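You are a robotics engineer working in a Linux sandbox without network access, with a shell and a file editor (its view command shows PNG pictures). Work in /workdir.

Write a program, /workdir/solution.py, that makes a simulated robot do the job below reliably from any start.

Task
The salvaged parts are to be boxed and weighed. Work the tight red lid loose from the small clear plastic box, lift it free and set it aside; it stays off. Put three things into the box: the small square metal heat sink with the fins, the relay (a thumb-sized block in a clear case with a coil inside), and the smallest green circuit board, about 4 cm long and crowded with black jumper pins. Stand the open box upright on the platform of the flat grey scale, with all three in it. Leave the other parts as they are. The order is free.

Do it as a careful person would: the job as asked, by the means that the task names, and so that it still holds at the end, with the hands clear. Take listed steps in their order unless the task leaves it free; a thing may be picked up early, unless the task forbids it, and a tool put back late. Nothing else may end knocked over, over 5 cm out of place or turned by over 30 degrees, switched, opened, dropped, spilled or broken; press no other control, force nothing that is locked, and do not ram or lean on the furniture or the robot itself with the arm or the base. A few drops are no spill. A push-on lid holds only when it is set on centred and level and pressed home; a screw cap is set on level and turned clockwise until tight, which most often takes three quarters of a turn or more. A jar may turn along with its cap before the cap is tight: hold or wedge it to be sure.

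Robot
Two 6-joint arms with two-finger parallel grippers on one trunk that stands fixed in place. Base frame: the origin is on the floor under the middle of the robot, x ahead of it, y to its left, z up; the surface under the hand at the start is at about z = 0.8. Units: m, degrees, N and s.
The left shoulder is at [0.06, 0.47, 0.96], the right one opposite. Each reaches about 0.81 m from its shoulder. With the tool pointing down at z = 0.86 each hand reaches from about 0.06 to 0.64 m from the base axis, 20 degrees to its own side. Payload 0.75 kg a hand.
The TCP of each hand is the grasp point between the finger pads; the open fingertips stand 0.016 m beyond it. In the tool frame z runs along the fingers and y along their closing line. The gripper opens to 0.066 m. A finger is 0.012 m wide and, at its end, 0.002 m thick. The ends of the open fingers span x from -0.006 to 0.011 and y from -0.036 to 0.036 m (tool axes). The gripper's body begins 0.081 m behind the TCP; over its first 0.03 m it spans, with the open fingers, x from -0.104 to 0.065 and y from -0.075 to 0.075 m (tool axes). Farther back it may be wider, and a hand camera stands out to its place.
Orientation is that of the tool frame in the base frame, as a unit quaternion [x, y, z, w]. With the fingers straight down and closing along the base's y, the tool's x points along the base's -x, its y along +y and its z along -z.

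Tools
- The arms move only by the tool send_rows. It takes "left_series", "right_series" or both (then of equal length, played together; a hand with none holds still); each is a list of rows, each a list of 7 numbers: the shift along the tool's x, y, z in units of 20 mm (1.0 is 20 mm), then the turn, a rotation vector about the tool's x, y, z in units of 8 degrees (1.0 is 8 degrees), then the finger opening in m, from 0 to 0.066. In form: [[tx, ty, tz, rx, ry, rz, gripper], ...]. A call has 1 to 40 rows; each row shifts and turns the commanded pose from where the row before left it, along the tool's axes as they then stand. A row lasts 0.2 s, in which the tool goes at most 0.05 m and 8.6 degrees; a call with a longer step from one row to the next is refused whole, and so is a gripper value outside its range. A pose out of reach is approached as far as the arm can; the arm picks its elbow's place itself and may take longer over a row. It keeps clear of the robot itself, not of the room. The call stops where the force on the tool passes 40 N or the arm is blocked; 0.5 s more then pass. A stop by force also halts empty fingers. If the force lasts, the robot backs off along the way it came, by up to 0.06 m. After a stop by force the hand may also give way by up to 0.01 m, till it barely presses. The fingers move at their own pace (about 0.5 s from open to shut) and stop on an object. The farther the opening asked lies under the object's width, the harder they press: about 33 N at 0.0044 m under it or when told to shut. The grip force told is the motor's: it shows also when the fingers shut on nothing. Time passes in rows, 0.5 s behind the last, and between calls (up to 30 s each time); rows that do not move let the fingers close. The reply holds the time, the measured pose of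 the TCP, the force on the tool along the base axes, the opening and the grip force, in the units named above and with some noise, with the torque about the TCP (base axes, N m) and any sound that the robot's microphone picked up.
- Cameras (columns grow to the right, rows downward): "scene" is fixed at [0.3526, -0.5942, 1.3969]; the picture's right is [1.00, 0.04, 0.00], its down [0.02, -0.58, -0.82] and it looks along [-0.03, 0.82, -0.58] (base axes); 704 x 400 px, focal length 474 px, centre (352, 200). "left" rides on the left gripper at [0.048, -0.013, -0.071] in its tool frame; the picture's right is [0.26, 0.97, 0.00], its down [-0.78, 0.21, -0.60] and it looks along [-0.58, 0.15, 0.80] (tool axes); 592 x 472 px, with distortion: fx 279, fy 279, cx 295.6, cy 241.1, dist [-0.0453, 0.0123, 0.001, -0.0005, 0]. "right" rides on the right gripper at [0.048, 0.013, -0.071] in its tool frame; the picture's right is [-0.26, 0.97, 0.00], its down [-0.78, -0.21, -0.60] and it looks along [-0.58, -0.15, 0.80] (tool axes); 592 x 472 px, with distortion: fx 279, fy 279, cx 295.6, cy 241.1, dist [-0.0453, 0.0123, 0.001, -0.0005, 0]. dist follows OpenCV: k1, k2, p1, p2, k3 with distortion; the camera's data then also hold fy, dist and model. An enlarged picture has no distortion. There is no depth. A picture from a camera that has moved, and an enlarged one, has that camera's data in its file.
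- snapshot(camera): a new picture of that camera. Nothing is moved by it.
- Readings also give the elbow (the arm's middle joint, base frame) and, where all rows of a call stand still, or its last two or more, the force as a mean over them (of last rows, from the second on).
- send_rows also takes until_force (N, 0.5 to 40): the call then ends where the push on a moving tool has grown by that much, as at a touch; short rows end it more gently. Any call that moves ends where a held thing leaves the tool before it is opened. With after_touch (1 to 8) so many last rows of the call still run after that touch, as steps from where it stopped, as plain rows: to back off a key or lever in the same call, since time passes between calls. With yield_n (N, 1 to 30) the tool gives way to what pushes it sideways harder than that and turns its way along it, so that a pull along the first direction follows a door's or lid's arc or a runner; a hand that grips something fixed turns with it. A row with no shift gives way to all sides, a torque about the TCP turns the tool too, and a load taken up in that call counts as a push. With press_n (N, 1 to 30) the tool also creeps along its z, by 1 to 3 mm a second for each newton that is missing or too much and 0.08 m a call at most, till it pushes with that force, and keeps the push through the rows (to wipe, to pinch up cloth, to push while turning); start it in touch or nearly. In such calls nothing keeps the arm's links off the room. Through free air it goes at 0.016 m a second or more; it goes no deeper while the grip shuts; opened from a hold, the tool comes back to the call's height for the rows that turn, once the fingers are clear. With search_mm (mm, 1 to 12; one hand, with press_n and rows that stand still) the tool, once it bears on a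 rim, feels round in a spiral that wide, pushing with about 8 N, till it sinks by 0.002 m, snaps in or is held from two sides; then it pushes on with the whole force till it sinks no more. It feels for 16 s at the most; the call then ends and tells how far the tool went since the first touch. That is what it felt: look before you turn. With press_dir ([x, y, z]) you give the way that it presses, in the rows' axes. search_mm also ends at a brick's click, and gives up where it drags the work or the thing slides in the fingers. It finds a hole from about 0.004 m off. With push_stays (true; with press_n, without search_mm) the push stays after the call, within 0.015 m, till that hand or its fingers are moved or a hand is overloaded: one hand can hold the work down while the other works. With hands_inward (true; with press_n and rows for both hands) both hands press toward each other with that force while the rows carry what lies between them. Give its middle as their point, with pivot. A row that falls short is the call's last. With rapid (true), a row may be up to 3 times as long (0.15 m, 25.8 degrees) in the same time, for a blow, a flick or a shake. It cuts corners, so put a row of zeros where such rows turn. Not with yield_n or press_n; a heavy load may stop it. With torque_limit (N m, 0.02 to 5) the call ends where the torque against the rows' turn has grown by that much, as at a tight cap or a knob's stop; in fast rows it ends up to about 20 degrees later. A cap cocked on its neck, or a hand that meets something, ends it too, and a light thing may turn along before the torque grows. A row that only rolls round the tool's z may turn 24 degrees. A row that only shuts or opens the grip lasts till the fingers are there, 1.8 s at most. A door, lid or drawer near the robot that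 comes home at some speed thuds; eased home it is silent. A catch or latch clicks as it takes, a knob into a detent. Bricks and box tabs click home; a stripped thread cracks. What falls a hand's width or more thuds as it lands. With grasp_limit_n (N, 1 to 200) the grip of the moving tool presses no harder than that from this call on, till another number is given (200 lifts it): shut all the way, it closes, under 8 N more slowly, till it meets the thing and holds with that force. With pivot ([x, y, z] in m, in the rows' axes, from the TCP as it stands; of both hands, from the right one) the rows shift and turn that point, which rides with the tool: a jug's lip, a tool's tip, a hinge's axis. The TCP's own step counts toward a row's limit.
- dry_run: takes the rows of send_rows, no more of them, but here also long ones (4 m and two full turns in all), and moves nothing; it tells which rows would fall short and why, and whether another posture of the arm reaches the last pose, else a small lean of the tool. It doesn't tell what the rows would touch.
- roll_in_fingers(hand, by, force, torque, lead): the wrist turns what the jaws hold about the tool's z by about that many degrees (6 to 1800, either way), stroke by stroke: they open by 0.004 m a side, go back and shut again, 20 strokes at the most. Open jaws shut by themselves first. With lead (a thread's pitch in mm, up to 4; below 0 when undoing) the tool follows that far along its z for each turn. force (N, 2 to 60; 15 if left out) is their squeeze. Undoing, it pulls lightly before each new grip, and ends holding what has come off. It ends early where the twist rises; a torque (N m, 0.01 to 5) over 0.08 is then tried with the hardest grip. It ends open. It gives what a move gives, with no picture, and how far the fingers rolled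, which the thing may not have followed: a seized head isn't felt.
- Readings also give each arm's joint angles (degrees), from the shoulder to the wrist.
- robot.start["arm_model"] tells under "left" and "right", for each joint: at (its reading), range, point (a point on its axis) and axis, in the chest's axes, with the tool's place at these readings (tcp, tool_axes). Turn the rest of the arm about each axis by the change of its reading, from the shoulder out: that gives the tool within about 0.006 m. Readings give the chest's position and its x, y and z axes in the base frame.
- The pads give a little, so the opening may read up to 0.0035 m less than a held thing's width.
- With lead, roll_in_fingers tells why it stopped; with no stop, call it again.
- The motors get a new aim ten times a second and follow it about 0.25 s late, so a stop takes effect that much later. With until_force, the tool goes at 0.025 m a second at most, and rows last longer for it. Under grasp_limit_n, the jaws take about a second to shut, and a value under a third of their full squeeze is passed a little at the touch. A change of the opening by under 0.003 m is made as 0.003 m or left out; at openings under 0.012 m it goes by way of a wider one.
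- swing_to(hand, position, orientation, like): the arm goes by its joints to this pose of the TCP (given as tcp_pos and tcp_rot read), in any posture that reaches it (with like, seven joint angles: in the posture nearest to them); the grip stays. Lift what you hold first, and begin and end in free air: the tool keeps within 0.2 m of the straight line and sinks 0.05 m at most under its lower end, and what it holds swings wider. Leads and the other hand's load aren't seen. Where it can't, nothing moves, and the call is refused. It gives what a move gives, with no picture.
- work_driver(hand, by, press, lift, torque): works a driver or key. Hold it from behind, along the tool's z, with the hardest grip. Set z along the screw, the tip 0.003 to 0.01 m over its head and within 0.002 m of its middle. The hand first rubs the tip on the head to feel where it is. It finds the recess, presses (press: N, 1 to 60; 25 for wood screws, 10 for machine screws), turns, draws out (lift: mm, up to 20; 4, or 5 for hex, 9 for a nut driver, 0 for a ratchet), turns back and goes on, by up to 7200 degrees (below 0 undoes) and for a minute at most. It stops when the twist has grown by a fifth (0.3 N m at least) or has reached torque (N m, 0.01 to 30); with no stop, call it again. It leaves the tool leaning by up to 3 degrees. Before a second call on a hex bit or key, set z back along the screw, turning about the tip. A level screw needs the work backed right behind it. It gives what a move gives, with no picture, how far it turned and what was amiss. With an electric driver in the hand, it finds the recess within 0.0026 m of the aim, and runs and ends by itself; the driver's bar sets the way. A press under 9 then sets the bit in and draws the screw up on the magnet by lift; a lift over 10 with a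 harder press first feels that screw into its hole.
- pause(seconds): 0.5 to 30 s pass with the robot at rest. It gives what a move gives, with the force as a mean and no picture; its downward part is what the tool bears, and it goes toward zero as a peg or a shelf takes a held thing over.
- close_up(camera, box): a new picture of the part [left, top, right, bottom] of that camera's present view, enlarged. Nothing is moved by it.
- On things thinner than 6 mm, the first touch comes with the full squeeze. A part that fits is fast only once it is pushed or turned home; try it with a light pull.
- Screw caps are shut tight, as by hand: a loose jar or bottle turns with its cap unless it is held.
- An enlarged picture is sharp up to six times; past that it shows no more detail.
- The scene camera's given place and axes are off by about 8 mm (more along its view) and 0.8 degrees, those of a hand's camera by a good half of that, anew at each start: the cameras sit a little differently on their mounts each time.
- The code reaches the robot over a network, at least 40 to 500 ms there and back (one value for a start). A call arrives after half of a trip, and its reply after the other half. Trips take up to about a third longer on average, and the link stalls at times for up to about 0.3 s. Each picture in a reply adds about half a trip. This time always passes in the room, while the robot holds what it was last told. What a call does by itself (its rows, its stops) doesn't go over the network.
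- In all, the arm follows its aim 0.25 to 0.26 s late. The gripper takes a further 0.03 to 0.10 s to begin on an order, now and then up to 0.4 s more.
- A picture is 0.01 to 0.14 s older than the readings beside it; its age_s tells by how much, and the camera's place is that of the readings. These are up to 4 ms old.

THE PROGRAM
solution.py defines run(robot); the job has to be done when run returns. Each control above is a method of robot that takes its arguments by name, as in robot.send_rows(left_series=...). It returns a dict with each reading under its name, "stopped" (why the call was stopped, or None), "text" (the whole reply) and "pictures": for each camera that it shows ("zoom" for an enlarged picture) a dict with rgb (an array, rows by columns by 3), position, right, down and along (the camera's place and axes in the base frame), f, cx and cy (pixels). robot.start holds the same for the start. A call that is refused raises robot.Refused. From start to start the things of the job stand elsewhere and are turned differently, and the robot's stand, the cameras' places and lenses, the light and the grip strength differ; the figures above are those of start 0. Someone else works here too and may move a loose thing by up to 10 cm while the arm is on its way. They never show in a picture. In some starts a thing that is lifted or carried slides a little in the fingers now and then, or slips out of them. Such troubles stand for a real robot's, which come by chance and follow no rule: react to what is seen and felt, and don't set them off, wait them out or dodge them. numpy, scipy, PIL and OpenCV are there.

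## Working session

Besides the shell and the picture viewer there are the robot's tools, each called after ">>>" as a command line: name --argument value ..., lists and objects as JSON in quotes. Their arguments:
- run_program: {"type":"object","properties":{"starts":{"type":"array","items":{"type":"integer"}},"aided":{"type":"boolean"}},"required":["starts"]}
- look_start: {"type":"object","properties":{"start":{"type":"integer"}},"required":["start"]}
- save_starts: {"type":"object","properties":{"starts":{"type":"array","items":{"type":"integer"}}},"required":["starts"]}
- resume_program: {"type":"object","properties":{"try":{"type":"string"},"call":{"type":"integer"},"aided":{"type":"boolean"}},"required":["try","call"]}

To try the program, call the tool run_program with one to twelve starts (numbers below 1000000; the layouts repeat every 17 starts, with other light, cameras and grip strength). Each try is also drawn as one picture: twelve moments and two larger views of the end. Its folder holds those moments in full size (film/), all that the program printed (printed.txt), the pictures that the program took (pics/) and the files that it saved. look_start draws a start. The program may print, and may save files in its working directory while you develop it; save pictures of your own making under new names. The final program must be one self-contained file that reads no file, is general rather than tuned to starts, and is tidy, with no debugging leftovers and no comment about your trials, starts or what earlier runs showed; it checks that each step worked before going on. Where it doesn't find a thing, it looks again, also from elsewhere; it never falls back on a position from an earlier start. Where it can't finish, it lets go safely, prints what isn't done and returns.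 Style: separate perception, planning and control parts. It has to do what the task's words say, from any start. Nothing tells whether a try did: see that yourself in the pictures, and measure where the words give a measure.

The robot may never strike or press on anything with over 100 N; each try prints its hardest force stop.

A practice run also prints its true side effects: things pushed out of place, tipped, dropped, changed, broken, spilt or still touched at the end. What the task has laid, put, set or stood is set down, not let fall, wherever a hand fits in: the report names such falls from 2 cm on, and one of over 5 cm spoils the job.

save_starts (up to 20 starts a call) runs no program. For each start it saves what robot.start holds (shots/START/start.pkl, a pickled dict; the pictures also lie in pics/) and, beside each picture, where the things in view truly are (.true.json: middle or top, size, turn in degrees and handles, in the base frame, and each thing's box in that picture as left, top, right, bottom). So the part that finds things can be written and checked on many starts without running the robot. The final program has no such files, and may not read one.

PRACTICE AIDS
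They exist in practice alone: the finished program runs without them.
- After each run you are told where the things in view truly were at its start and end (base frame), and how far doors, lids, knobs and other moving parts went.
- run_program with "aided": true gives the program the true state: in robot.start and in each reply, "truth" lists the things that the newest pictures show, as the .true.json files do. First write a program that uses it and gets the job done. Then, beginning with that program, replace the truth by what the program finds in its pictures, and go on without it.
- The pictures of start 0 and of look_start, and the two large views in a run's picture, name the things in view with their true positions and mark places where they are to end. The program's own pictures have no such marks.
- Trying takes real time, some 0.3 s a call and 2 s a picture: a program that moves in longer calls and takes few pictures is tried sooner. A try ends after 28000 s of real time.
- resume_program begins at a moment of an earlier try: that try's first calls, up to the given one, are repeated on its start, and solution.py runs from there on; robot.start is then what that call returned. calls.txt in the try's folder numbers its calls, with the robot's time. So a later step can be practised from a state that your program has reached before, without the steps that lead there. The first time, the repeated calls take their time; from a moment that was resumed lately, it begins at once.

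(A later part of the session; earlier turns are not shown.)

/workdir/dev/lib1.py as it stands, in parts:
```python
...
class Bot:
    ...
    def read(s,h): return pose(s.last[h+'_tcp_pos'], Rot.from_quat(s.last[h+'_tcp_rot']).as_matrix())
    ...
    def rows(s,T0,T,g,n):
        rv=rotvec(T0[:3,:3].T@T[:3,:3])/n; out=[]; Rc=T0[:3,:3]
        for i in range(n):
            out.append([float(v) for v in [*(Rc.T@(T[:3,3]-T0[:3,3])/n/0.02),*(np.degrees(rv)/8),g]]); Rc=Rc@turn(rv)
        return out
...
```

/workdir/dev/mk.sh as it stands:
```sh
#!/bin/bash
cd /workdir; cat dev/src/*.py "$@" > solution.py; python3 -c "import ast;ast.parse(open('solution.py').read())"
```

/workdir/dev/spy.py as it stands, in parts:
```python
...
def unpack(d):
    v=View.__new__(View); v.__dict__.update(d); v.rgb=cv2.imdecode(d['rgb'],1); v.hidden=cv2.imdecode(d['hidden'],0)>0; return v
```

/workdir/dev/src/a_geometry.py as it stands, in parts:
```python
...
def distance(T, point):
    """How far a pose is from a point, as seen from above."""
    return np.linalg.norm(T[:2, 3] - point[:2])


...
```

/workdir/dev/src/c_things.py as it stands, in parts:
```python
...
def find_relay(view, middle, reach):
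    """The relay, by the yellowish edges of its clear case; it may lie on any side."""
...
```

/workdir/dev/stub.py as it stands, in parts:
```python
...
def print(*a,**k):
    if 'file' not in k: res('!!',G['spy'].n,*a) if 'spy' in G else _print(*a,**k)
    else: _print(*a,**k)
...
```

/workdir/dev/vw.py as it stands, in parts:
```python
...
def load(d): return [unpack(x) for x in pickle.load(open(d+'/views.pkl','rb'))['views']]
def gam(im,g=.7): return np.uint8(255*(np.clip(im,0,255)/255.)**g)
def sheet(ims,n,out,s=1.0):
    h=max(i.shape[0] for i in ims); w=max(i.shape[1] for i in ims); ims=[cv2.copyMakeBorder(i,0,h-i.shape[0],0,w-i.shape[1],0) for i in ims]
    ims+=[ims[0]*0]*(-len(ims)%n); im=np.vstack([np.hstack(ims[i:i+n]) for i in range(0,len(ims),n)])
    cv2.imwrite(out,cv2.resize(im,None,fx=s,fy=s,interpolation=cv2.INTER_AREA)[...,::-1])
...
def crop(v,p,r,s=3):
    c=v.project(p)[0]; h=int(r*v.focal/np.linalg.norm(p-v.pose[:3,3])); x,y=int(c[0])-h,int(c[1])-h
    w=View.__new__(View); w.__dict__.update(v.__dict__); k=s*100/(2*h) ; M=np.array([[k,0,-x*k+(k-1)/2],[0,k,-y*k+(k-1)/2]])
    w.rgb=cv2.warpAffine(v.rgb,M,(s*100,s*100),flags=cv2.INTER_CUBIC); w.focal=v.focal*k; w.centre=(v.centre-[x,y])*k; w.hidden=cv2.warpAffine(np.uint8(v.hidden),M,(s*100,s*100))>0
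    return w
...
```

```bash
cd /workdir && cat dev/src/a_geometry.py dev/src/b_camera.py
```

```text
"""Open the parts box, fill it with three salvaged parts and stand it on the scale.

The file has five parts: geometry, perception, planning, control and the job itself.
Lengths are metres in the base frame; poses are 4x4 matrices.
"""
import collections
import itertools

import cv2
import numpy as np
from scipy.optimize import least_squares
from scipy.spatial.transform import Rotation

BENCH = 0.8
OPEN = 0.066
UP = np.array([0.0, 0.0, 1.0])


class Trouble(Exception):
    """A step did not work out."""


# ======================================================================================
# Geometry
# ======================================================================================

def unit(v):
    return np.asarray(v, float) / np.linalg.norm(v)


def turn(vector):
    return cv2.Rodrigues(np.asarray(vector, float))[0]


def turn_vector(R):
    return Rotation.from_matrix(R).as_rotvec()


def about_z(degrees):
    return turn(UP * np.radians(degrees))


def pose(position, R=np.eye(3)):
    T = np.eye(4)
    T[:3, :3], T[:3, 3] = R, position
    return T


def inverse(T):
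    return pose(-T[:3, :3].T @ T[:3, 3], T[:3, :3].T)


def apply(T, points):
    return np.asarray(points) @ T[:3, :3].T + T[:3, 3]


def shifted(T, shift):
    return pose(T[:3, 3] + shift, T[:3, :3])


def at_height(T, z):
    return pose(np.r_[T[:2, 3], z], T[:3, :3])


def distance(T, point):
    """How far a pose is from a point, as seen from above."""
    return np.linalg.norm(T[:2, 3] - point[:2])


def nudged(T, change):
    """T shifted by change[:3] and turned on the spot by the rotation vector change[3:]."""
    return pose(T[:3, 3] + change[:3], turn(change[3:]) @ T[:3, :3])


def difference(A, B):
    """The change for which nudged(A, change) is B."""
    return np.r_[B[:3, 3] - A[:3, 3], turn_vector(B[:3, :3] @ A[:3, :3].T)]


def between(A, B, shift, degrees):
    """Even steps from A (left out) to B, none longer than the given shift and turn."""
    change = difference(A, B)
    size = max(np.linalg.norm(change[:3]) / shift, np.degrees(np.linalg.norm(change[3:])) / degrees)
    count = max(1, int(np.ceil(size)))
    return [nudged(A, change * (k + 1) / count) for k in range(count)]


def aim(heading, pitch, roll=0.0):
    """Tool axes for fingers that point along `heading`, `pitch` degrees below level.

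    With no roll the fingers close level and the camera is on the lower side.
    """
    return about_z(heading) @ turn([0, np.radians(90 + pitch), 0]) @ about_z(roll)


def flat_pose(x, y, yaw, z=BENCH):
    return pose([x, y, z], about_z(yaw))


def yaw_of(T):
    return np.degrees(np.arctan2(T[1, 0], T[0, 0]))


def wrapped(angle, period=360.0):
    return (angle + period / 2) % period - period / 2


def cross(a, b):
    return a[..., [1, 2, 0]] * b[..., [2, 0, 1]] - a[..., [2, 0, 1]] * b[..., [1, 2, 0]]


class Chain:
    """Kinematics of one arm; joint angles are radians."""

    JOINTS = [0, 1, 3, 4, 5, 6]

    def __init__(self, model, chest):
        self.rest = np.radians(model["at"])[self.JOINTS]
        self.low, self.high = np.radians(model["range"])[self.JOINTS].T
        self.points = apply(chest, model["point"])[self.JOINTS]
        self.axes = [unit(chest[:3, :3] @ model["axis"][j]) for j in self.JOINTS]
        R = Rotation.from_matrix(np.transpose(model["tool_axes"])).as_matrix()
        self.tool = chest @ pose(model["tcp"], R)

    def links(self, q):
        """The tool's pose, and a point on and the direction of each joint's axis."""
        R, shift, points, axes = np.eye(3), np.zeros(3), [], []
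        for point, axis, angle in zip(self.points, self.axes, q - self.rest):
            points.append(R @ point + shift)
            axes.append(R @ axis)
            R = R @ turn(axis * angle)
            shift = points[-1] - R @ point
        return pose(shift, R) @ self.tool, np.array(points), np.array(axes)

    def forward(self, q):
        return self.links(q)[0]

    def solve(self, goal, q):
        """The joint angles near q that give this pose, or None if it is out of reach."""
        for _ in range(40):
            T, points, axes = self.links(q)
            error = difference(T, goal) * [1, 1, 1, 0.2, 0.2, 0.2]
            if np.linalg.norm(error) < 3e-5:
                return q
            J = np.c_[cross(axes, T[:3, 3] - points), 0.2 * axes].T
            step = np.linalg.solve(J.T @ J + 2e-5 * np.eye(6), J.T @ error)
            q = np.clip(q + step * min(1.0, 0.3 / np.abs(step).max()), self.low, self.high)
        return None

    def load(self, q):
        """The moment of the arm's weight about each joint, in relative units."""
        T, points, axes = self.links(q)
        masses = [(0.6, points[2], 2), (0.6, points[4], 4), (1.0, T[:3, 3] - 0.11 * T[:3, 2], 6)]
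        return sum(weight * (cross(place - points, -UP) * axes).sum(1) * (np.arange(6) < joints)
                   for weight, place, joints in masses)


# ======================================================================================
# Perception: cameras and self-calibration
# ======================================================================================

def camera_pose(picture):
    axes = np.column_stack([picture["right"], picture["down"], picture["along"]])
    return pose(picture["position"], Rotation.from_matrix(axes).as_matrix())


class View:
    """A picture with its camera model. Pixel (i, j) has its middle at (i + 0.5, j + 0.5)."""

    def __init__(self, picture):
        self.rgb = picture["rgb"]
        self.focal = picture["f"]
        self.centre = np.array([picture["cx"], picture["cy"]])
        self.distortion = picture.get("dist")
        self.pose = camera_pose(picture)
        self.hidden = np.zeros(self.rgb.shape[:2], bool)

    def project(self, points, camera=None):
        local = apply(inverse(self.pose if camera is None else camera), np.atleast_2d(points))
        depth = np.maximum(local[:, 2], 1e-3)
        x, y = local[:, 0] / depth, local[:, 1] / depth
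        if self.distortion is not None:
            k1, k2, p1, p2, k3 = self.distortion
            r2 = np.minimum(x * x + y * y, 3)
            gain = 1 + r2 * (k1 + r2 * (k2 + r2 * k3))
            x, y = (x * gain + 2 * p1 * x * y + p2 * (r2 + 2 * x * x),
                    y * gain + 2 * p2 * x * y + p1 * (r2 + 2 * y * y))
        return np.column_stack([x, y]) * self.focal + self.centre

    def shows(self, points):
        """Whether points lie in the picture and are seen from well above."""
        pixels, rays = self.project(points), self.pose[:3, 3] - points
        return ((pixels > 0) & (pixels < self.rgb.shape[1::-1])).all(1) & (rays[:, 2] > 0.5 * np.hypot(*rays.T[:2]))

    def cover(self, points):
        """Take what lies behind the hull of these points as hidden."""
        hull = cv2.convexHull(np.int32(self.project(points)))
        self.hidden |= grown(cv2.fillConvexPoly(np.zeros(self.hidden.shape, np.uint8), hull, 1), 6)

    def on_level(self, pixels, z):
        """Where the rays through these pixels meet the level z."""
        flat = (np.atleast_2d(pixels) - self.centre) / self.focal
        if self.distortion is not None:
            flat = cv2.undistortPoints(flat[:, None], np.eye(3), np.array(self.distortion))[:, 0]
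        return meet_level(self.pose, np.c_[flat, np.ones(len(flat))], z)


def meet_level(camera, rays, z):
    rays = rays @ camera[:3, :3].T
    return camera[:3, 3] + rays * ((z - camera[2, 3]) / rays[:, 2:])


class TopView:
    """A view redrawn as seen from straight above; true to scale on the level z.

    Columns run along the base's x and rows along its y.
    """

    def __init__(self, view, middle, reach, z, cell):
        self.cell, self.z = cell, z
        self.corner = np.asarray(middle[:2]) - reach
        size = int(round(2 * reach / cell))
        points = self.place(np.mgrid[:size, :size][::-1].reshape(2, -1).T)
        pixels = (view.project(points) - 0.5).astype(np.float32).reshape(size, size, 2)
        self.rgb = cv2.remap(view.rgb.astype(np.float32), pixels, None, cv2.INTER_LINEAR)
        self.seen = cv2.remap(np.uint8(~view.hidden), pixels, None, cv2.INTER_NEAREST) > 0
        ranges = np.linalg.norm(points - view.pose[:3, 3], axis=1)
        self.grain = (ranges ** 2 / (view.pose[2, 3] - z) / view.focal).reshape(size, size)

    def place(self, cells):
        cells = np.atleast_2d(cells)
        return np.c_[self.corner + (cells + 0.5) * self.cell, np.full(len(cells), self.z)]

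    def cells(self, points):
        return (np.atleast_2d(points)[:, :2] - self.corner) / self.cell - 0.5


def blur(image, sigma):
    return cv2.GaussianBlur(image.astype(np.float32), (0, 0), sigma)


def grown(mask, cells):
    """The mask widened by so many cells, or narrowed where that is below zero."""
    disc = cv2.getStructuringElement(cv2.MORPH_ELLIPSE, (2 * abs(cells) + 1,) * 2)
    return (cv2.dilate if cells > 0 else cv2.erode)(np.uint8(mask), disc) > 0


# A finger's outline in the tool frame, measured from its pad: back along the camera's side,
# across the tip and back along the far side.
FINGER = np.array([[17.6, 22.7, -31.0], [8.2, 0.4, 17.3], [-1.6, 0.1, 16.4], [-22.5, 5.6, -41.0]]) / 1000


def finger_outline(opening, side):
    line = np.vstack([np.linspace(FINGER[0], FINGER[1], 6), np.linspace(FINGER[2], FINGER[3], 6)])
    return (line + [0, opening / 2, 0]) * [1, side, 1]


def finger_mask(view, mount, opening):
    """The part of a hand camera's picture that its own fingers cover."""
    mask = np.zeros(view.rgb.shape[:2], np.uint8)
    knuckle = np.array([[x, opening / 2 + y, z] for y in (0.003, 0.034) for x, z in
                        [(0.03, -0.036), (0.036, -0.046), (0.034, -0.06), (0, -0.06), (0, -0.03)]])
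    for side in (-1, 1):
        line = view.project(finger_outline(opening, side), mount)
        near = line[5] + unit(line[3] - line[5]) * 6 * view.focal
        far = line[6] + unit(line[9] - line[6]) * 6 * view.focal
        cv2.fillPoly(mask, [np.int32([near, line[5], line[6], far, near + far - line[5]])], 1)
        cv2.fillConvexPoly(mask, cv2.convexHull(np.int32(view.project(knuckle * [1, side, 1], mount))), 1)
    return grown(mask, 6)


def distance_to_line(points, line):
    start, run = line[:-1], np.diff(line, axis=0)
    share = np.clip(((points[:, None] - start) * run).sum(2) / (run * run).sum(1), 0, 1)
    return np.linalg.norm(points[:, None] - start - share[..., None] * run, axis=2).min(1)


def mount_from_fingers(view, mount):
    """The camera's pose on the hand, from the open fingers' outline against a light ground."""
    grey = blur(view.rgb.mean(2), 0.7)
    level = (np.median(grey[60:140, 200:400]) + np.percentile(grey[250:400], 20)) / 2
    dark = cv2.resize(grey, None, fx=4, fy=4, interpolation=cv2.INTER_CUBIC) < level
    contours = cv2.findContours(np.uint8(dark), cv2.RETR_EXTERNAL, cv2.CHAIN_APPROX_NONE)[0]
    edge = (np.vstack([c[::8, 0] for c in contours]) + 0.5) / 4
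    edges = {}
    for side in (-1, 1):
        line = view.project(finger_outline(OPEN, side), mount)
        edges[side] = edge[(np.linalg.norm(edge - line[5], axis=1) < 110) & (distance_to_line(edge, line) < 40)]

    def misfit(change):
        camera = nudged(mount, change)
        return np.concatenate([distance_to_line(edges[side], view.project(finger_outline(OPEN, side), camera))
                               for side in edges] + [change / 0.003])

    change = np.zeros(6)
    for scale in (10, 2, 0.7):
        change = least_squares(misfit, change, loss="cauchy", f_scale=scale, x_scale=0.003, max_nfev=25).x
    return nudged(mount, change) if (misfit(change)[:-6] < 1).sum() > 100 else None


def is_bench(rgb, sigma):
    """Where a picture shows the blue bench top, whatever the camera's colour cast."""
    smooth = blur(rgb, sigma) + 1
    blueness = np.log(smooth[..., 2] / smooth[..., 0])
    return blueness > np.percentile(np.r_[blueness[blueness > 0.12], 0.4], 80) - 0.3


class BenchMarks:
    """Recognisable spots of the bench's pattern in one view."""

    def __init__(self, view, middle):
        top = TopView(view, middle, 0.32, BENCH, 0.001)
        usable = grown(top.seen & (top.grain < 0.0022) & is_bench(top.rgb, 3), -3)
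        grey = np.log(blur(top.rgb.mean(2), 0.7) + 8)
        detail = (grey - blur(grey * usable, 6) / (blur(usable, 6) + 1e-3)) * usable
        contrast = np.sqrt((detail ** 2).sum() / (usable.sum() + 1)) + 1e-6
        image = np.uint8(np.clip(128 + 45 * detail / contrast, 0, 255))
        sift = cv2.SIFT_create(contrastThreshold=0.02)
        found = {tuple(np.round(k.pt)): k for k in sift.detect(image, np.uint8(grown(usable, -3))) if k.size < 14}
        best = sorted(found.values(), key=lambda k: -k.response)[:900]
        best, looks = sift.compute(image, [cv2.KeyPoint(*k.pt, k.size, 0, k.response, k.octave) for k in best])
        cells = np.array([k.pt for k in best]).reshape(-1, 2)
        self.looks = looks / np.linalg.norm(looks, axis=1)[:, None] if len(best) else np.zeros((0, 128))
        self.places = top.place(cells)
        self.rays = apply(inverse(view.pose), self.places)
        self.grain = np.maximum(top.grain[tuple(cells.astype(int).T[::-1])], 0.0008)

    def match(self, other):
        """Indices of the spots that both views show, here and there; None if too few."""
        if min(len(self.places), len(other.places)) < 15:
            return None
        apart = np.hypot(*(self.places[:, None, k] - other.places[None, :, k] for k in (0, 1)))
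        alike = np.where(apart < 0.08, self.looks @ other.looks.T, 0)
        there = alike.argmax(1)
        here = np.flatnonzero((alike.argmax(0)[there] == np.arange(len(there))) & (alike.max(1) > 0.87))
        there = there[here]
        if len(here) < 15:
            return None
        agree = cv2.findHomography(self.places[here, :2] * 1000, other.places[there, :2] * 1000, cv2.RANSAC, 1.5)[1]
        agree = agree[:, 0] > 0
        return (here[agree][:80], there[agree][:80]) if agree.sum() >= 15 else None


class HandModel:
    """Where a hand and its camera truly are, given the joint readings."""

    def __init__(self, chain, mount):
        self.chain = chain
        self.mount = mount
        self.offsets = np.zeros(6)

    def tool(self, q):
        return self.chain.forward(q + self.offsets)

    def camera(self, q):
        return self.tool(q) @ self.mount

    def camera_and_slopes(self, q):
        """The camera's pose, and how it shifts and turns with the offsets and the mount."""
        tool, points, axes = self.chain.links(q + self.offsets)
        camera = tool @ self.mount
        joints = np.c_[cross(axes, camera[:3, 3] - points), axes].T
        return camera, np.c_[joints, np.kron(np.eye(2), tool[:3, :3])]


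def slopes_on_bench(camera, points):
    """How points seen on the bench move as the camera shifts and turns."""
    rays = points - camera[:3, 3]
    motion = np.stack([np.broadcast_to(e, rays.shape) for e in np.eye(3)] + [cross(e, rays) for e in np.eye(3)], 2)
    return motion[:, :2] - (rays[:, :2] / rays[:, 2:])[..., None] * motion[:, 2:]


def calibrate(models, shots, mount_spread=(0.0007, 0.003)):
    """Fit joint offsets and camera mounts so that all views agree on the bench's pattern.

    A shot is (index of the model, joint readings, bench marks). Returns, for each model,
    how many of its shots agree well with others.
    """
    pairs = [(a, b, shots[a][2].match(shots[b][2])) for a, b in itertools.combinations(range(len(shots)), 2)]
    pairs = [(a, b, *match) for a, b, match in pairs if match]
    mounts = [model.mount for model in models]
    spread = np.tile(np.r_[np.radians([2, 2, 2, 4, 3, 3]), np.repeat(mount_spread, 3)], len(models))
    state = np.concatenate([np.r_[model.offsets, np.zeros(6)] for model in models])
    for scale in (30, 10, 5, 2, 1, 1, 1):
        normal, gradient = np.diag(spread ** -2.0), state / spread ** 2
        cameras = [models[index].camera_and_slopes(q) for index, q, _ in shots]
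        support = np.zeros(len(shots))
        for a, b, here, there in pairs:
            ends = [meet_level(cameras[k][0], shots[k][2].rays[ids], BENCH) for k, ids in ((a, here), (b, there))]
            noise = np.hypot(shots[a][2].grain[here], shots[b][2].grain[there])
            error = (ends[0] - ends[1])[:, :2] / noise[:, None]
            slopes = np.zeros((len(error), 2, len(state)))
            for k, sign in ((a, 1), (b, -1)):
                first = 12 * shots[k][0]
                slopes[..., first:first + 12] += sign * slopes_on_bench(cameras[k][0], sum(ends) / 2) @ cameras[k][1]
            weight = 1 / np.sqrt(1 + (error ** 2).sum(1) / scale ** 2)
            J = (slopes * (weight / noise)[:, None, None]).reshape(-1, len(state))
            normal += J.T @ J
            gradient += J.T @ (error * weight[:, None]).ravel()
            support[[a, b]] += (np.linalg.norm(error, axis=1) < 1).sum()
        state = state - np.linalg.solve(normal, gradient)
        for model, mount, values in zip(models, mounts, state.reshape(-1, 12)):
            model.offsets, model.mount = values[:6], nudged(mount, values[6:])
    return [sum(shot[0] == index and count >= 60 for shot, count in zip(shots, support))
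            for index in range(len(models))]
```

```bash
cd /workdir && cat dev/vw.py dev/spy.py dev/e50.py dev/neg.py dev/drops.py dev/stub.py dev/sub.py
```

```text
import sys
exec(open('/workdir/solution.py').read())
def load(d): return [unpack(x) for x in pickle.load(open(d+'/views.pkl','rb'))['views']]
def gam(im,g=.7): return np.uint8(255*(np.clip(im,0,255)/255.)**g)
def sheet(ims,n,out,s=1.0):
    h=max(i.shape[0] for i in ims); w=max(i.shape[1] for i in ims); ims=[cv2.copyMakeBorder(i,0,h-i.shape[0],0,w-i.shape[1],0) for i in ims]
    ims+=[ims[0]*0]*(-len(ims)%n); im=np.vstack([np.hstack(ims[i:i+n]) for i in range(0,len(ims),n)])
    cv2.imwrite(out,cv2.resize(im,None,fx=s,fy=s,interpolation=cv2.INTER_AREA)[...,::-1])
def corners(t):
    T=pose(t['centre'],about_z(t['yaw'])); return apply(T,np.array(list(itertools.product((-.5,.5),repeat=3)))*t['size'])
def drawbox(im,v,t,col=(255,0,255)):
    uv=v.project(corners(t))-.5
    for a,b in itertools.combinations(range(8),2):
        if bin(a^b).count('1')==1: cv2.line(im,np.int32(uv[a]*16),np.int32(uv[b]*16),col,1,cv2.LINE_AA,4)
def tp(v,name):
    n,dy=NAMES[name]; t=v.T.get(n)
    if t is None: return None
    return flat_pose(*(np.array(t['centre'][:2])+v.off[:2]),t['yaw']+dy,t['foot_top_z'][0] if name!='lid' else .8)
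def crop(v,p,r,s=3):
    c=v.project(p)[0]; h=int(r*v.focal/np.linalg.norm(p-v.pose[:3,3])); x,y=int(c[0])-h,int(c[1])-h
    w=View.__new__(View); w.__dict__.update(v.__dict__); k=s*100/(2*h) ; M=np.array([[k,0,-x*k+(k-1)/2],[0,k,-y*k+(k-1)/2]])
    w.rgb=cv2.warpAffine(v.rgb,M,(s*100,s*100),flags=cv2.INTER_CUBIC); w.focal=v.focal*k; w.centre=(v.centre-[x,y])*k; w.hidden=cv2.warpAffine(np.uint8(v.hidden),M,(s*100,s*100))>0
    return w
def lines(im,v,pts,col=(255,0,255),closed=True):
    cv2.polylines(im,[np.int32((v.project(pts)-.5)*16)],closed,col,1,cv2.LINE_AA,4)
def dots(im,v,pts,col=(255,0,255)):
    for u in v.project(pts)-.5: cv2.circle(im,np.int32(u*16),16,col,-1,cv2.LINE_AA,4)

# ---------------- development only ----------------
import pickle, json, time, traceback
np.set_printoptions(precision=4, suppress=True, linewidth=220)
def log(*a):
    with open('log.txt','a') as f: print(*a,file=f)
def res(*a):
    log(*a)
    with open('res.txt','a') as f: print(*a,file=f)
def mm(v): return (np.asarray(v)*1000).round(1)
def d6(A,B): return (difference(A,B)*([1000]*3+[57.3]*3)).round(1)
SHORT={'parts box':'box','lid':'lid','heat sink':'hs','jumper board':'jb','clear relay':'rl','parts scale':'sc'}
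class Spy:
    def __init__(s,robot):
        s.r=robot; s.start=robot.start; s.Refused=robot.Refused; s.n=0; s.T={}; s.arms={}; s.seen(robot.start); s.last=robot.start
    def seen(s,r):
        out=''
        for t in r.get('truth',[]):
            o=s.T.get(t['name']); s.T[t['name']]=t
            if o and 'centre' in t and (t['name'] in SHORT or np.abs(np.subtract(o['centre'],t['centre'])).max()>.003 and not t['name'].startswith(('aa b','black w'))) and (np.abs(np.subtract(o['centre'],t['centre'])).max()>.0009 or o.get('tilt')!=t.get('tilt') or o.get('yaw')!=t.get('yaw')):
                out+=' %s[%d %d %d y%d t%d]'%(SHORT.get(t['name'],t['name']),*np.round(np.array(t['centre'])*1000),t.get('yaw',0),t.get('tilt',0))
        return out
    def __getattr__(s,name):
        def call(**kw):
            r=getattr(s.r,name)(**kw); s.n+=1; s.last=r; o=''
            for h in('left','right'):
                if h+'_series' in kw and h in s.arms:
                    a=s.arms[h]; a.link.readings.update(r); T=a.pose
                    o+=' %s n%d p%s pitch%.0f F%s w%.1f/%.0f q%s'%(h[0].upper(),len(kw[h+'_series']),mm(T[:3,3]),np.degrees(np.arcsin(-T[2,2])),np.round(r[h+'_wrist_force']).astype(int),r[h+'_gripper_width']*1000,r[h+'_finger_force'],np.round(np.delete(r[h+'_joint angles'],2)).astype(int))
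            log(s.n,'t%.0f'%r['time_s'] if 'time_s' in r else '',name if not o else '',kw.get('camera',''),o,s.seen(r),r.get('stopped') or '',*[l for l in r['text'].split('\n') if l.startswith('heard')])
            return r
        return call
_init=Arm.__init__
def _arm_init(s,link,name):
    _init(s,link,name)
    if isinstance(link.robot,Spy): link.robot.arms[name]=s
Arm.__init__=_arm_init
_follow=Arm.follow
def _arm_follow(s,path,free=True,**kw):
    q0=s.joints(); s0=s.sense.copy(); r=_follow(s,path,free,**kw); q=s.joints(); g=s.chain.solve(path[-1],q+s.model.offsets)
    log('      err',d6(path[-1],s.pose))
    if g is not None and free and not r:
        with open('track.txt','a') as f: print(json.dumps(dict(h=s.name,q0=q0.tolist(),s0=s0.tolist(),q=q.tolist(),s=s.sense.tolist(),g=(g-s.model.offsets).tolist(),l0=s.chain.load(q0).tolist(),l=s.chain.load(q).tolist(),n=len(path),w=s.width)),file=f)
    return r
Arm.follow=_arm_follow
def pack(v,**kw):
    d=dict(v.__dict__); d['rgb']=cv2.imencode('.png',v.rgb)[1]; d['hidden']=cv2.imencode('.png',np.uint8(v.hidden))[1]; d.update(kw); return d
def unpack(d):
    v=View.__new__(View); v.__dict__.update(d); v.rgb=cv2.imdecode(d['rgb'],1); v.hidden=cv2.imdecode(d['hidden'],0)>0; return v
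exec(open('/workdir/dev/vw.py').read())
import glob
ims=[];keep=[]
for r in sorted(glob.glob('runs/046*')):
    D=pickle.load(open(r+'/views.pkl','rb'))['views']; seen=set()
    for i,d in enumerate(D):
        if not d['stage'].startswith('drop'): continue
        d['run']=r[-3:]; d['i']=i; keep.append(d)
        if d['stage'] in seen: continue
        seen.add(d['stage']); v=unpack(d); t=v.T['clear relay']; c=np.array(t['centre'])+v.off
        im=gam(crop(v,c,.036,2).rgb,.85); cv2.putText(im,'%s:%s t%d'%(r[-3:],d['stage'][4:],t.get('tilt',0)),(2,14),0,.5,(255,0,255),1); ims.append(im)
pickle.dump(keep,open('/workdir/dev/drops.pkl','wb')); sheet(ims,8,'/tmp/a.png'); print(len(keep))
exec(open('/workdir/dev/vw.py').read())
import glob,re
FS={'box':find_box,'scale':find_scale,'heat sink':find_heat_sink,'relay':find_relay,'circuit board':find_board}
FS={k:f for k,f in FS.items() if re.search(sys.argv[1],k)}
out={k:[] for k in FS}; pos={k:[] for k in FS}
for r in sorted(sum([glob.glob(g) for g in sys.argv[3:]],[])):
    for i,v in enumerate(load(r)):
        if not re.search(sys.argv[2],v.stage): continue
        c=v.on_level(np.array(v.rgb.shape[1::-1])*[.5,.42],.801)[0]
        for name,F in FS.items():
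            T=tp(v,name); S=list(F(v,c,.13)); lim=.1 if name=='scale' else .03
            n=[s.clarity for s in S if T is None or distance(s.pose,T[:3,3])>lim]; p=[s.clarity for s in S if T is not None and distance(s.pose,T[:3,3])<.008]
            if n: out[name].append((max(n),r[-3:],i))
            if p: pos[name].append((max(p),r[-3:],i))
for k in FS: print(k,'neg',*['%.2f:%s:%d'%x for x in sorted(out[k],reverse=True)[:10]],'\n   pos',*['%.2f:%s:%d'%x for x in sorted(pos[k])[:10]])

def _work(job):
    spy=G['spy']; rng=np.random.default_rng(int(spy.start['right_tcp_pos'][0]*1e4+spy.start['left_wrist_force'][0]*10+100))
    job.calibrate(); job.open_box(); part=job.relay; box=job.box.pose[:3,3]
    job.find(part,box+[.17,0,0],.3); home=part.pose[:3,3].copy()
    for k in range(9):
        try:
            arm,grasp=job.best_grasp(part); arm.grip=OPEN; job.bring(arm,grasp.start); arm.fingers(grasp.width+PLAY)
            arm.move(grasp.pose,step=.008,within=.0025,free=False); arm.take(part,.01,.05); arm.rise()
            at=home+(box-home)*rng.uniform(.05,.5)+[0,rng.uniform(-.015,.015),0]
            arm.travel(pose(np.r_[at[:2],CLEAR],aim(bearing(arm.model,at)+rng.uniform(-20,20),rng.uniform(62,72))))
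            arm.fingers(arm.width+.012)
        except (Trouble,spy.Refused) as e:
            res('FAIL',e); job.clear_hands()
        job.view_of(at,part.height,part.span)
        c=np.array(spy.T['clear relay']['centre'])+spy.off
        if distance(job.box.pose,c)<.06: break
        G['stage']='drop%d'%k; S=[]
        for swing in(0,40,-30):
            v=job.view_of(c+np.r_[rng.uniform(-.012,.012,2),0],part.height,part.span,swing)
            if v is not None: S+=list(find_relay(v,np.r_[c[:2],.802],.006))
        G['stage']=''
        S=[s for s in S if distance(s.pose,c)<.009]
        res('DROP',k,spy.T['clear relay'],'%.2f'%max([s.clarity for s in S],default=0))
        if not S: break
        s=max(S,key=lambda s:s.clarity); part.pose,part.size=s.pose,s.size
    return []
Job.work=_work
NAMES={'lid':('lid',90),'box':('parts box',90),'scale':('parts scale',0),'heat sink':('heat sink',0),'relay':('clear relay',0),'circuit board':('jumper board',90)}
G={}
_run=run; _jinit=Job.__init__; _print=print
def print(*a,**k):
    if 'file' not in k: res('!!',G['spy'].n,*a) if 'spy' in G else _print(*a,**k)
    else: _print(*a,**k)
def _job_init(job,spy):
    _jinit(job,spy); G['job']=job
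    for name in('calibrate','loosen_lid','set_lid_aside','pick','box_part','lower_into_box','shows_in_box','weigh','make_room','find','confirm','clear_hands'):
        def wrap(name,fn):
            def g(*a,**k):
                old=G['stage']; G['stage']=old+'/'+name+''.join(':'+x.name for x in a if isinstance(x,Thing))
                if name not in('find','confirm'): log('##',G['stage'])
                try: return fn(*a,**k)
                finally: G['stage']=old
            return g
        setattr(job,name,wrap(name,getattr(job,name)))
    cal=job.calibrate
    def cal2():
        cal()
        if 'lid' in spy.T:
            c=spy.T['lid']['centre']; spy.off=np.median([np.r_[f.pose[:2,3]-c[:2],0] for v in job.bench_views[:4] for f in find_lid(v,np.r_[c[:2],.8],.05) if f.clarity>1] or [np.zeros(3)],0); log('off',mm(spy.off))
        for d,v in zip(G['keep'][-len(job.bench_views):],job.bench_views): d['pose']=v.pose; d['off']=spy.off
    job.calibrate=cal2
def run(robot):
    G['spy']=spy=Spy(robot); spy.off=np.zeros(3); G['keep']=keep=[]; G['stage']=''; Job.__init__=_job_init
    look=Arm.look
    def look2(s,*a,**k):
        v=look(s,*a,**k); keep.append(pack(v,h=s.name,kind='zoom' if a else 'full',stage=G['stage'],T=dict(spy.T),off=spy.off,n=spy.n,w=s.width)); return v
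    Arm.look=look2
    spot=Thing.spot_in
    def spot2(s,view,middle,reach,clarity=1.0,levels=None):
        f=s.finder; S=[]
        def f2(*a):
            for x in f(*a): S.append(x); yield x
        s.finder=f2
        try: r=spot(s,view,middle,reach,clarity,levels)
        finally: s.finder=f
        b=max(S,key=lambda x:x.clarity,default=None); t=spy.T.get(NAMES[s.name][0])
        log('   v%d'%(len(keep)-3),s.name,'SEEN' if r else 'not','' if b is None else '%.2f/%.2f %s y%.0f t%.0f h%.0f'%(b.clarity,clarity,mm(b.pose[:3,3]),yaw_of(b.pose),np.degrees(np.arccos(min(1,b.pose[2,2]))),b.size[2]*1000),'' if b is None or t is None else 'd%s'%mm(b.pose[:2,3]-t['centre'][:2]-spy.off[:2]))
        return r
    Thing.spot_in=spot2
    stays=Thing.stays_in
    def stays2(s,view):
        f=s.finder; S=[]
        def f2(*a):
            for x in f(*a): S.append(x); yield x
        s.finder=f2
        try: r=stays(s,view)
        finally: s.finder=f
        t=spy.T.get(NAMES[s.name][0]); d=mm(s.pose[:2,3]-t['centre'][:2]-spy.off[:2]) if t else None
        (log if r else res)('   v%d'%(len(keep)-3),s.name,'STAYS' if r else 'DOUBT','%.2f best %.2f'%(max([x.clarity for x in S if distance(x.pose,s.pose[:3,3])<.009],default=0),max([x.clarity for x in S],default=0)),'d%s'%d)
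        return r
    Thing.stays_in=stays2
    try: _run(spy)
    finally: pickle.dump(dict(views=keep[2:]),open('views.pkl','wb'))
def sub(p,*pairs):
    p='/workdir/dev/'+p; s=open(p).read()
    for a,b in zip(pairs[::2],pairs[1::2]):
        assert s.count(a)==1,(s.count(a),a)
        s=s.replace(a,b)
    open(p,'w').write(s)
```

```bash
cd /workdir && dev/mk.sh dev/spy.py dev/stub.py && cat > dev/e51.py <<'EOF'
exec(open('/workdir/dev/vw.py').read())
D=pickle.load(open('/workdir/dev/drops.pkl','rb'))
ims=[];rows=[]
for k,d in enumerate(D):
    v=unpack(d); t=v.T['clear relay']; c=np.array(t['centre'])+v.off
    S=list(find_relay(v,np.r_[c[:2],.802],.1))
    p=max([s.clarity for s in S if distance(s.pose,c)<.008],default=0); n=max([s.clarity for s in S if distance(s.pose,c)>.02],default=0)
    rows.append((p,n,k,d['run'],d['stage'],t.get('tilt',0),t['centre'][2]))
pickle.dump(rows,open('/tmp/rows.pkl','wb'))
for r in rows: print('%.2f %.2f %d %s %s t%d z%.3f'%r,end=' | ')
EOF
time python3 dev/e51.py
```

```text
1.25 0.58 0 251 drop0 t0 z0.812 | 1.14 0.59 1 251 drop0 t0 z0.812 | 1.35 0.94 2 251 drop0 t0 z0.812 | 1.26 0.53 3 251 drop1 t0 z0.812 | 1.04 0.76 4 251 drop1 t0 z0.812 | 1.29 0.90 5 251 drop1 t0 z0.812 | 0.73 0.70 6 251 drop2 t175 z0.812 | 0.96 0.76 7 251 drop2 t175 z0.812 | 0.60 0.70 8 251 drop2 t175 z0.812 | 0.80 0.69 9 251 drop3 t166 z0.815 | 1.18 0.66 10 251 drop3 t166 z0.815 | 0.60 0.57 11 251 drop3 t166 z0.815 | 0.69 0.70 12 252 drop0 t90 z0.815 | 1.11 0.61 13 252 drop0 t90 z0.815 | 1.07 0.72 14 252 drop0 t90 z0.815 | 0.75 0.58 15 252 drop1 t6 z0.814 | 0.90 0.62 16 252 drop1 t6 z0.814 | 0.67 0.54 17 252 drop1 t6 z0.814 | 0.95 0.65 18 252 drop2 t90 z0.820 | 0.73 0.61 19 252 drop2 t90 z0.820 | 0.83 0.59 20 252 drop2 t90 z0.820 | 1.08 0.87 21 252 drop3 t0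 z0.812 | 1.26 0.63 22 252 drop3 t0 z0.812 | 1.09 0.83 23 252 drop3 t0 z0.812 | 1.07 0.91 24 252 drop4 t0 z0.812 | 1.17 0.65 25 252 drop4 t0 z0.812 | 1.08 0.72 26 252 drop4 t0 z0.812 | 1.11 0.86 27 252 drop5 t0 z0.812 | 1.23 0.64 28 252 drop5 t0 z0.812 | 1.11 0.58 29 252 drop5 t0 z0.812 | 0.96 0.75 30 252 drop6 t0 z0.812 | 1.23 0.69 31 252 drop6 t0 z0.812 | 1.08 0.52 32 252 drop6 t0 z0.812 | 1.04 0.60 33 252 drop7 t0 z0.812 | 1.22 0.78 34 252 drop7 t0 z0.812 | 1.08 0.47 35 252 drop7 t0 z0.812 | 1.03 0.65 36 252 drop8 t90 z0.815 | 1.28 0.60 37 252 drop8 t90 z0.815 | 0.96 0.57 38 252 drop8 t90 z0.815 | 0.98 0.64 39 253 drop0 t2 z0.812 | 1.14 0.60 40 253 drop0 t2 z0.812 | 0.92 0.53 41 253 drop0 t2 z0.812 | 0.71 0.81 42 253 drop1 t0 z0.812 | 0.90 0.65 43 253 drop1 t0 z0.812 | 0.82 0.67 44 253 drop1 t0 z0.812 | 0.45 0.63 45 253 drop2 t17 z0.816 | 0.60 0.72 46 253 drop2 t17 z0.816 | 0.00 0.61 47 253 drop2 t17 z0.816 | 0.40 0.57 48 253 drop3 t17 z0.816 | 0.00 0.64 49 253 drop3 t17 z0.816 | 0.00 0.57 50 253 drop3 t17 z0.816 | 0.92 0.52 51 253 drop4 t0 z0.810 | 1.07 0.68 52 253 drop4 t0 z0.810 | 1.25 0.78 53 253 drop4 t0 z0.810 | 1.20 0.53 54 253 drop5 t0 z0.812 | 0.99 0.59 55 253 drop5 t0 z0.812 | 1.30 0.94 56 253 drop5 t0 z0.812 | 1.30 0.61 57 253 drop6 t90 z0.815 | 1.08 0.71 58 253 drop6 t90 z0.815 | 1.01 0.69 59 253 drop6 t90 z0.815 | 0.76 0.60 60 254 drop0 t171 z0.814 | 0.64 0.77 61 254 drop0 t171 z0.814 | 0.54 0.64 62 254 drop0 t171 z0.814 | 1.11 0.80 63 254 drop1 t0 z0.812 | 1.21 0.66 64 254 drop1 t0 z0.812 | 1.22 0.78 65 254 drop1 t0 z0.812 | 0.74 0.63 66 254 drop2 t180 z0.812 | 1.18 0.56 67 254 drop2 t180 z0.812 | 0.79 0.60 68 254 drop2 t180 z0.812 | 1.11 0.70 69 255 drop0 t90 z0.815 | 1.13 0.57 70 255 drop0 t90 z0.815 | 0.83 0.60 71 255 drop0 t90 z0.815 | 0.71 0.73 72 255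 drop1 t90 z0.815 | 1.02 0.82 73 255 drop1 t90 z0.815 | 0.98 0.53 74 255 drop1 t90 z0.815 | 1.01 0.71 75 255 drop2 t90 z0.816 | 0.96 0.62 76 255 drop2 t90 z0.816 | 0.94 0.66 77 255 drop2 t90 z0.816 | 1.08 0.57 78 255 drop3 t90 z0.816 | 1.02 0.67 79 255 drop3 t90 z0.816 | 0.94 0.65 80 255 drop3 t90 z0.816 | 0.99 0.56 81 255 drop4 t90 z0.816 | 0.97 0.59 82 255 drop4 t90 z0.816 | 0.84 0.65 83 255 drop4 t90 z0.816 | 1.08 0.58 84 255 drop5 t90 z0.816 | 1.04 0.59 85 255 drop5 t90 z0.816 | 0.92 0.64 86 255 drop5 t90 z0.816 | 1.07 0.57 87 255 drop6 t90 z0.816 | 0.79 0.55 88 255 drop6 t90 z0.816 | 0.96 0.70 89 255 drop6 t90 z0.816 | 1.23 0.60 90 255 drop7 t90 z0.816 | 1.08 0.69 91 255 drop7 t90 z0.816 | 1.13 0.63 92 255 drop7 t90 z0.816 | 1.21 0.59 93 255 drop8 t90 z0.816 | 0.79 0.64 94 255 drop8 t90 z0.816 | 0.99 0.66 95 255 drop8 t90 z0.816 | 1.27 0.57 96 107 drop0 t0 z0.812 | 1.41 0.75 97 107 drop0 t0 z0.812 | 1.39 0.65 98 107 drop0 t0 z0.812 | 1.15 0.39 99 107 drop1 t0 z0.812 | 1.39 0.57 100 107 drop1 t0 z0.812 | 1.43 0.86 101 107 drop1 t0 z0.812 | 1.31 0.56 102 107 drop2 t90 z0.815 | 0.99 0.73 103 107 drop2 t90 z0.815 | 1.04 0.66 104 107 drop2 t90 z0.815 | 0.88 0.67 105 107 drop3 t95 z0.815 | 0.71 0.84 106 107 drop3 t95 z0.815 | 0.73 0.63 107 107 drop3 t95 z0.815 | 0.90 0.55 108 107 drop4 t94 z0.814 | 0.73 0.74 109 107 drop4 t94 z0.814 | 0.97 0.69 110 107 drop4 t94 z0.814 | 0.92 0.57 111 107 drop5 t95 z0.815 | 0.88 0.82 112 107 drop5 t95 z0.815 | 0.77 0.68 113 107 drop5 t95 z0.815 | 0.57 0.74 114 107 drop6 t97 z0.816 | 0.64 0.57 115 107 drop6 t97 z0.816 | 0.80 0.51 116 107 drop6 t97 z0.816 | 0.54 0.82 117 107 drop7 t97 z0.816 | 0.59 0.62 118 107 drop7 t97 z0.816 | 0.55 0.54 119 107 drop7 t97 z0.816 | 0.91 0.72 120 107 drop8 t90 z0.815 | 0.86 0.64 121 107 drop8 t90 z0.815 | 0.80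 0.77 122 107 drop8 t90 z0.815 | 
real	4m56.198s
user	8m34.867s
sys	0m7.654s
```

```bash
cd /workdir && cat > dev/e52.py <<'EOF'
exec(open('/workdir/dev/vw.py').read())
D=pickle.load(open('/workdir/dev/drops.pkl','rb'))
ims=[]
for k in map(int,sys.argv[1:]):
    v=unpack(D[k]); t=v.T['clear relay']; c=np.array(t['centre'])+v.off
    im=gam(crop(v,c,.034,3).rgb,.85); cv2.putText(im,'%d t%d'%(k,t.get('tilt',0)),(2,14),0,.5,(255,0,255),1); ims.append(im)
sheet(ims,6,'/tmp/a.png'); print(t, v.rgb.shape)
EOF
python3 dev/e52.py 6 7 8 42 43 44 45 46 47 48 49 50 60 61 62 105 106 107 114 115 116 117 118 119
```

```text
{'name': 'clear relay', 'centre': [0.637, 0.084, 0.816], 'size': [0.026, 0.04, 0.021], 'yaw': 33.0, 'tilt': 97, 'foot_top_z': [0.802, 0.83]} (476, 592, 3)
```

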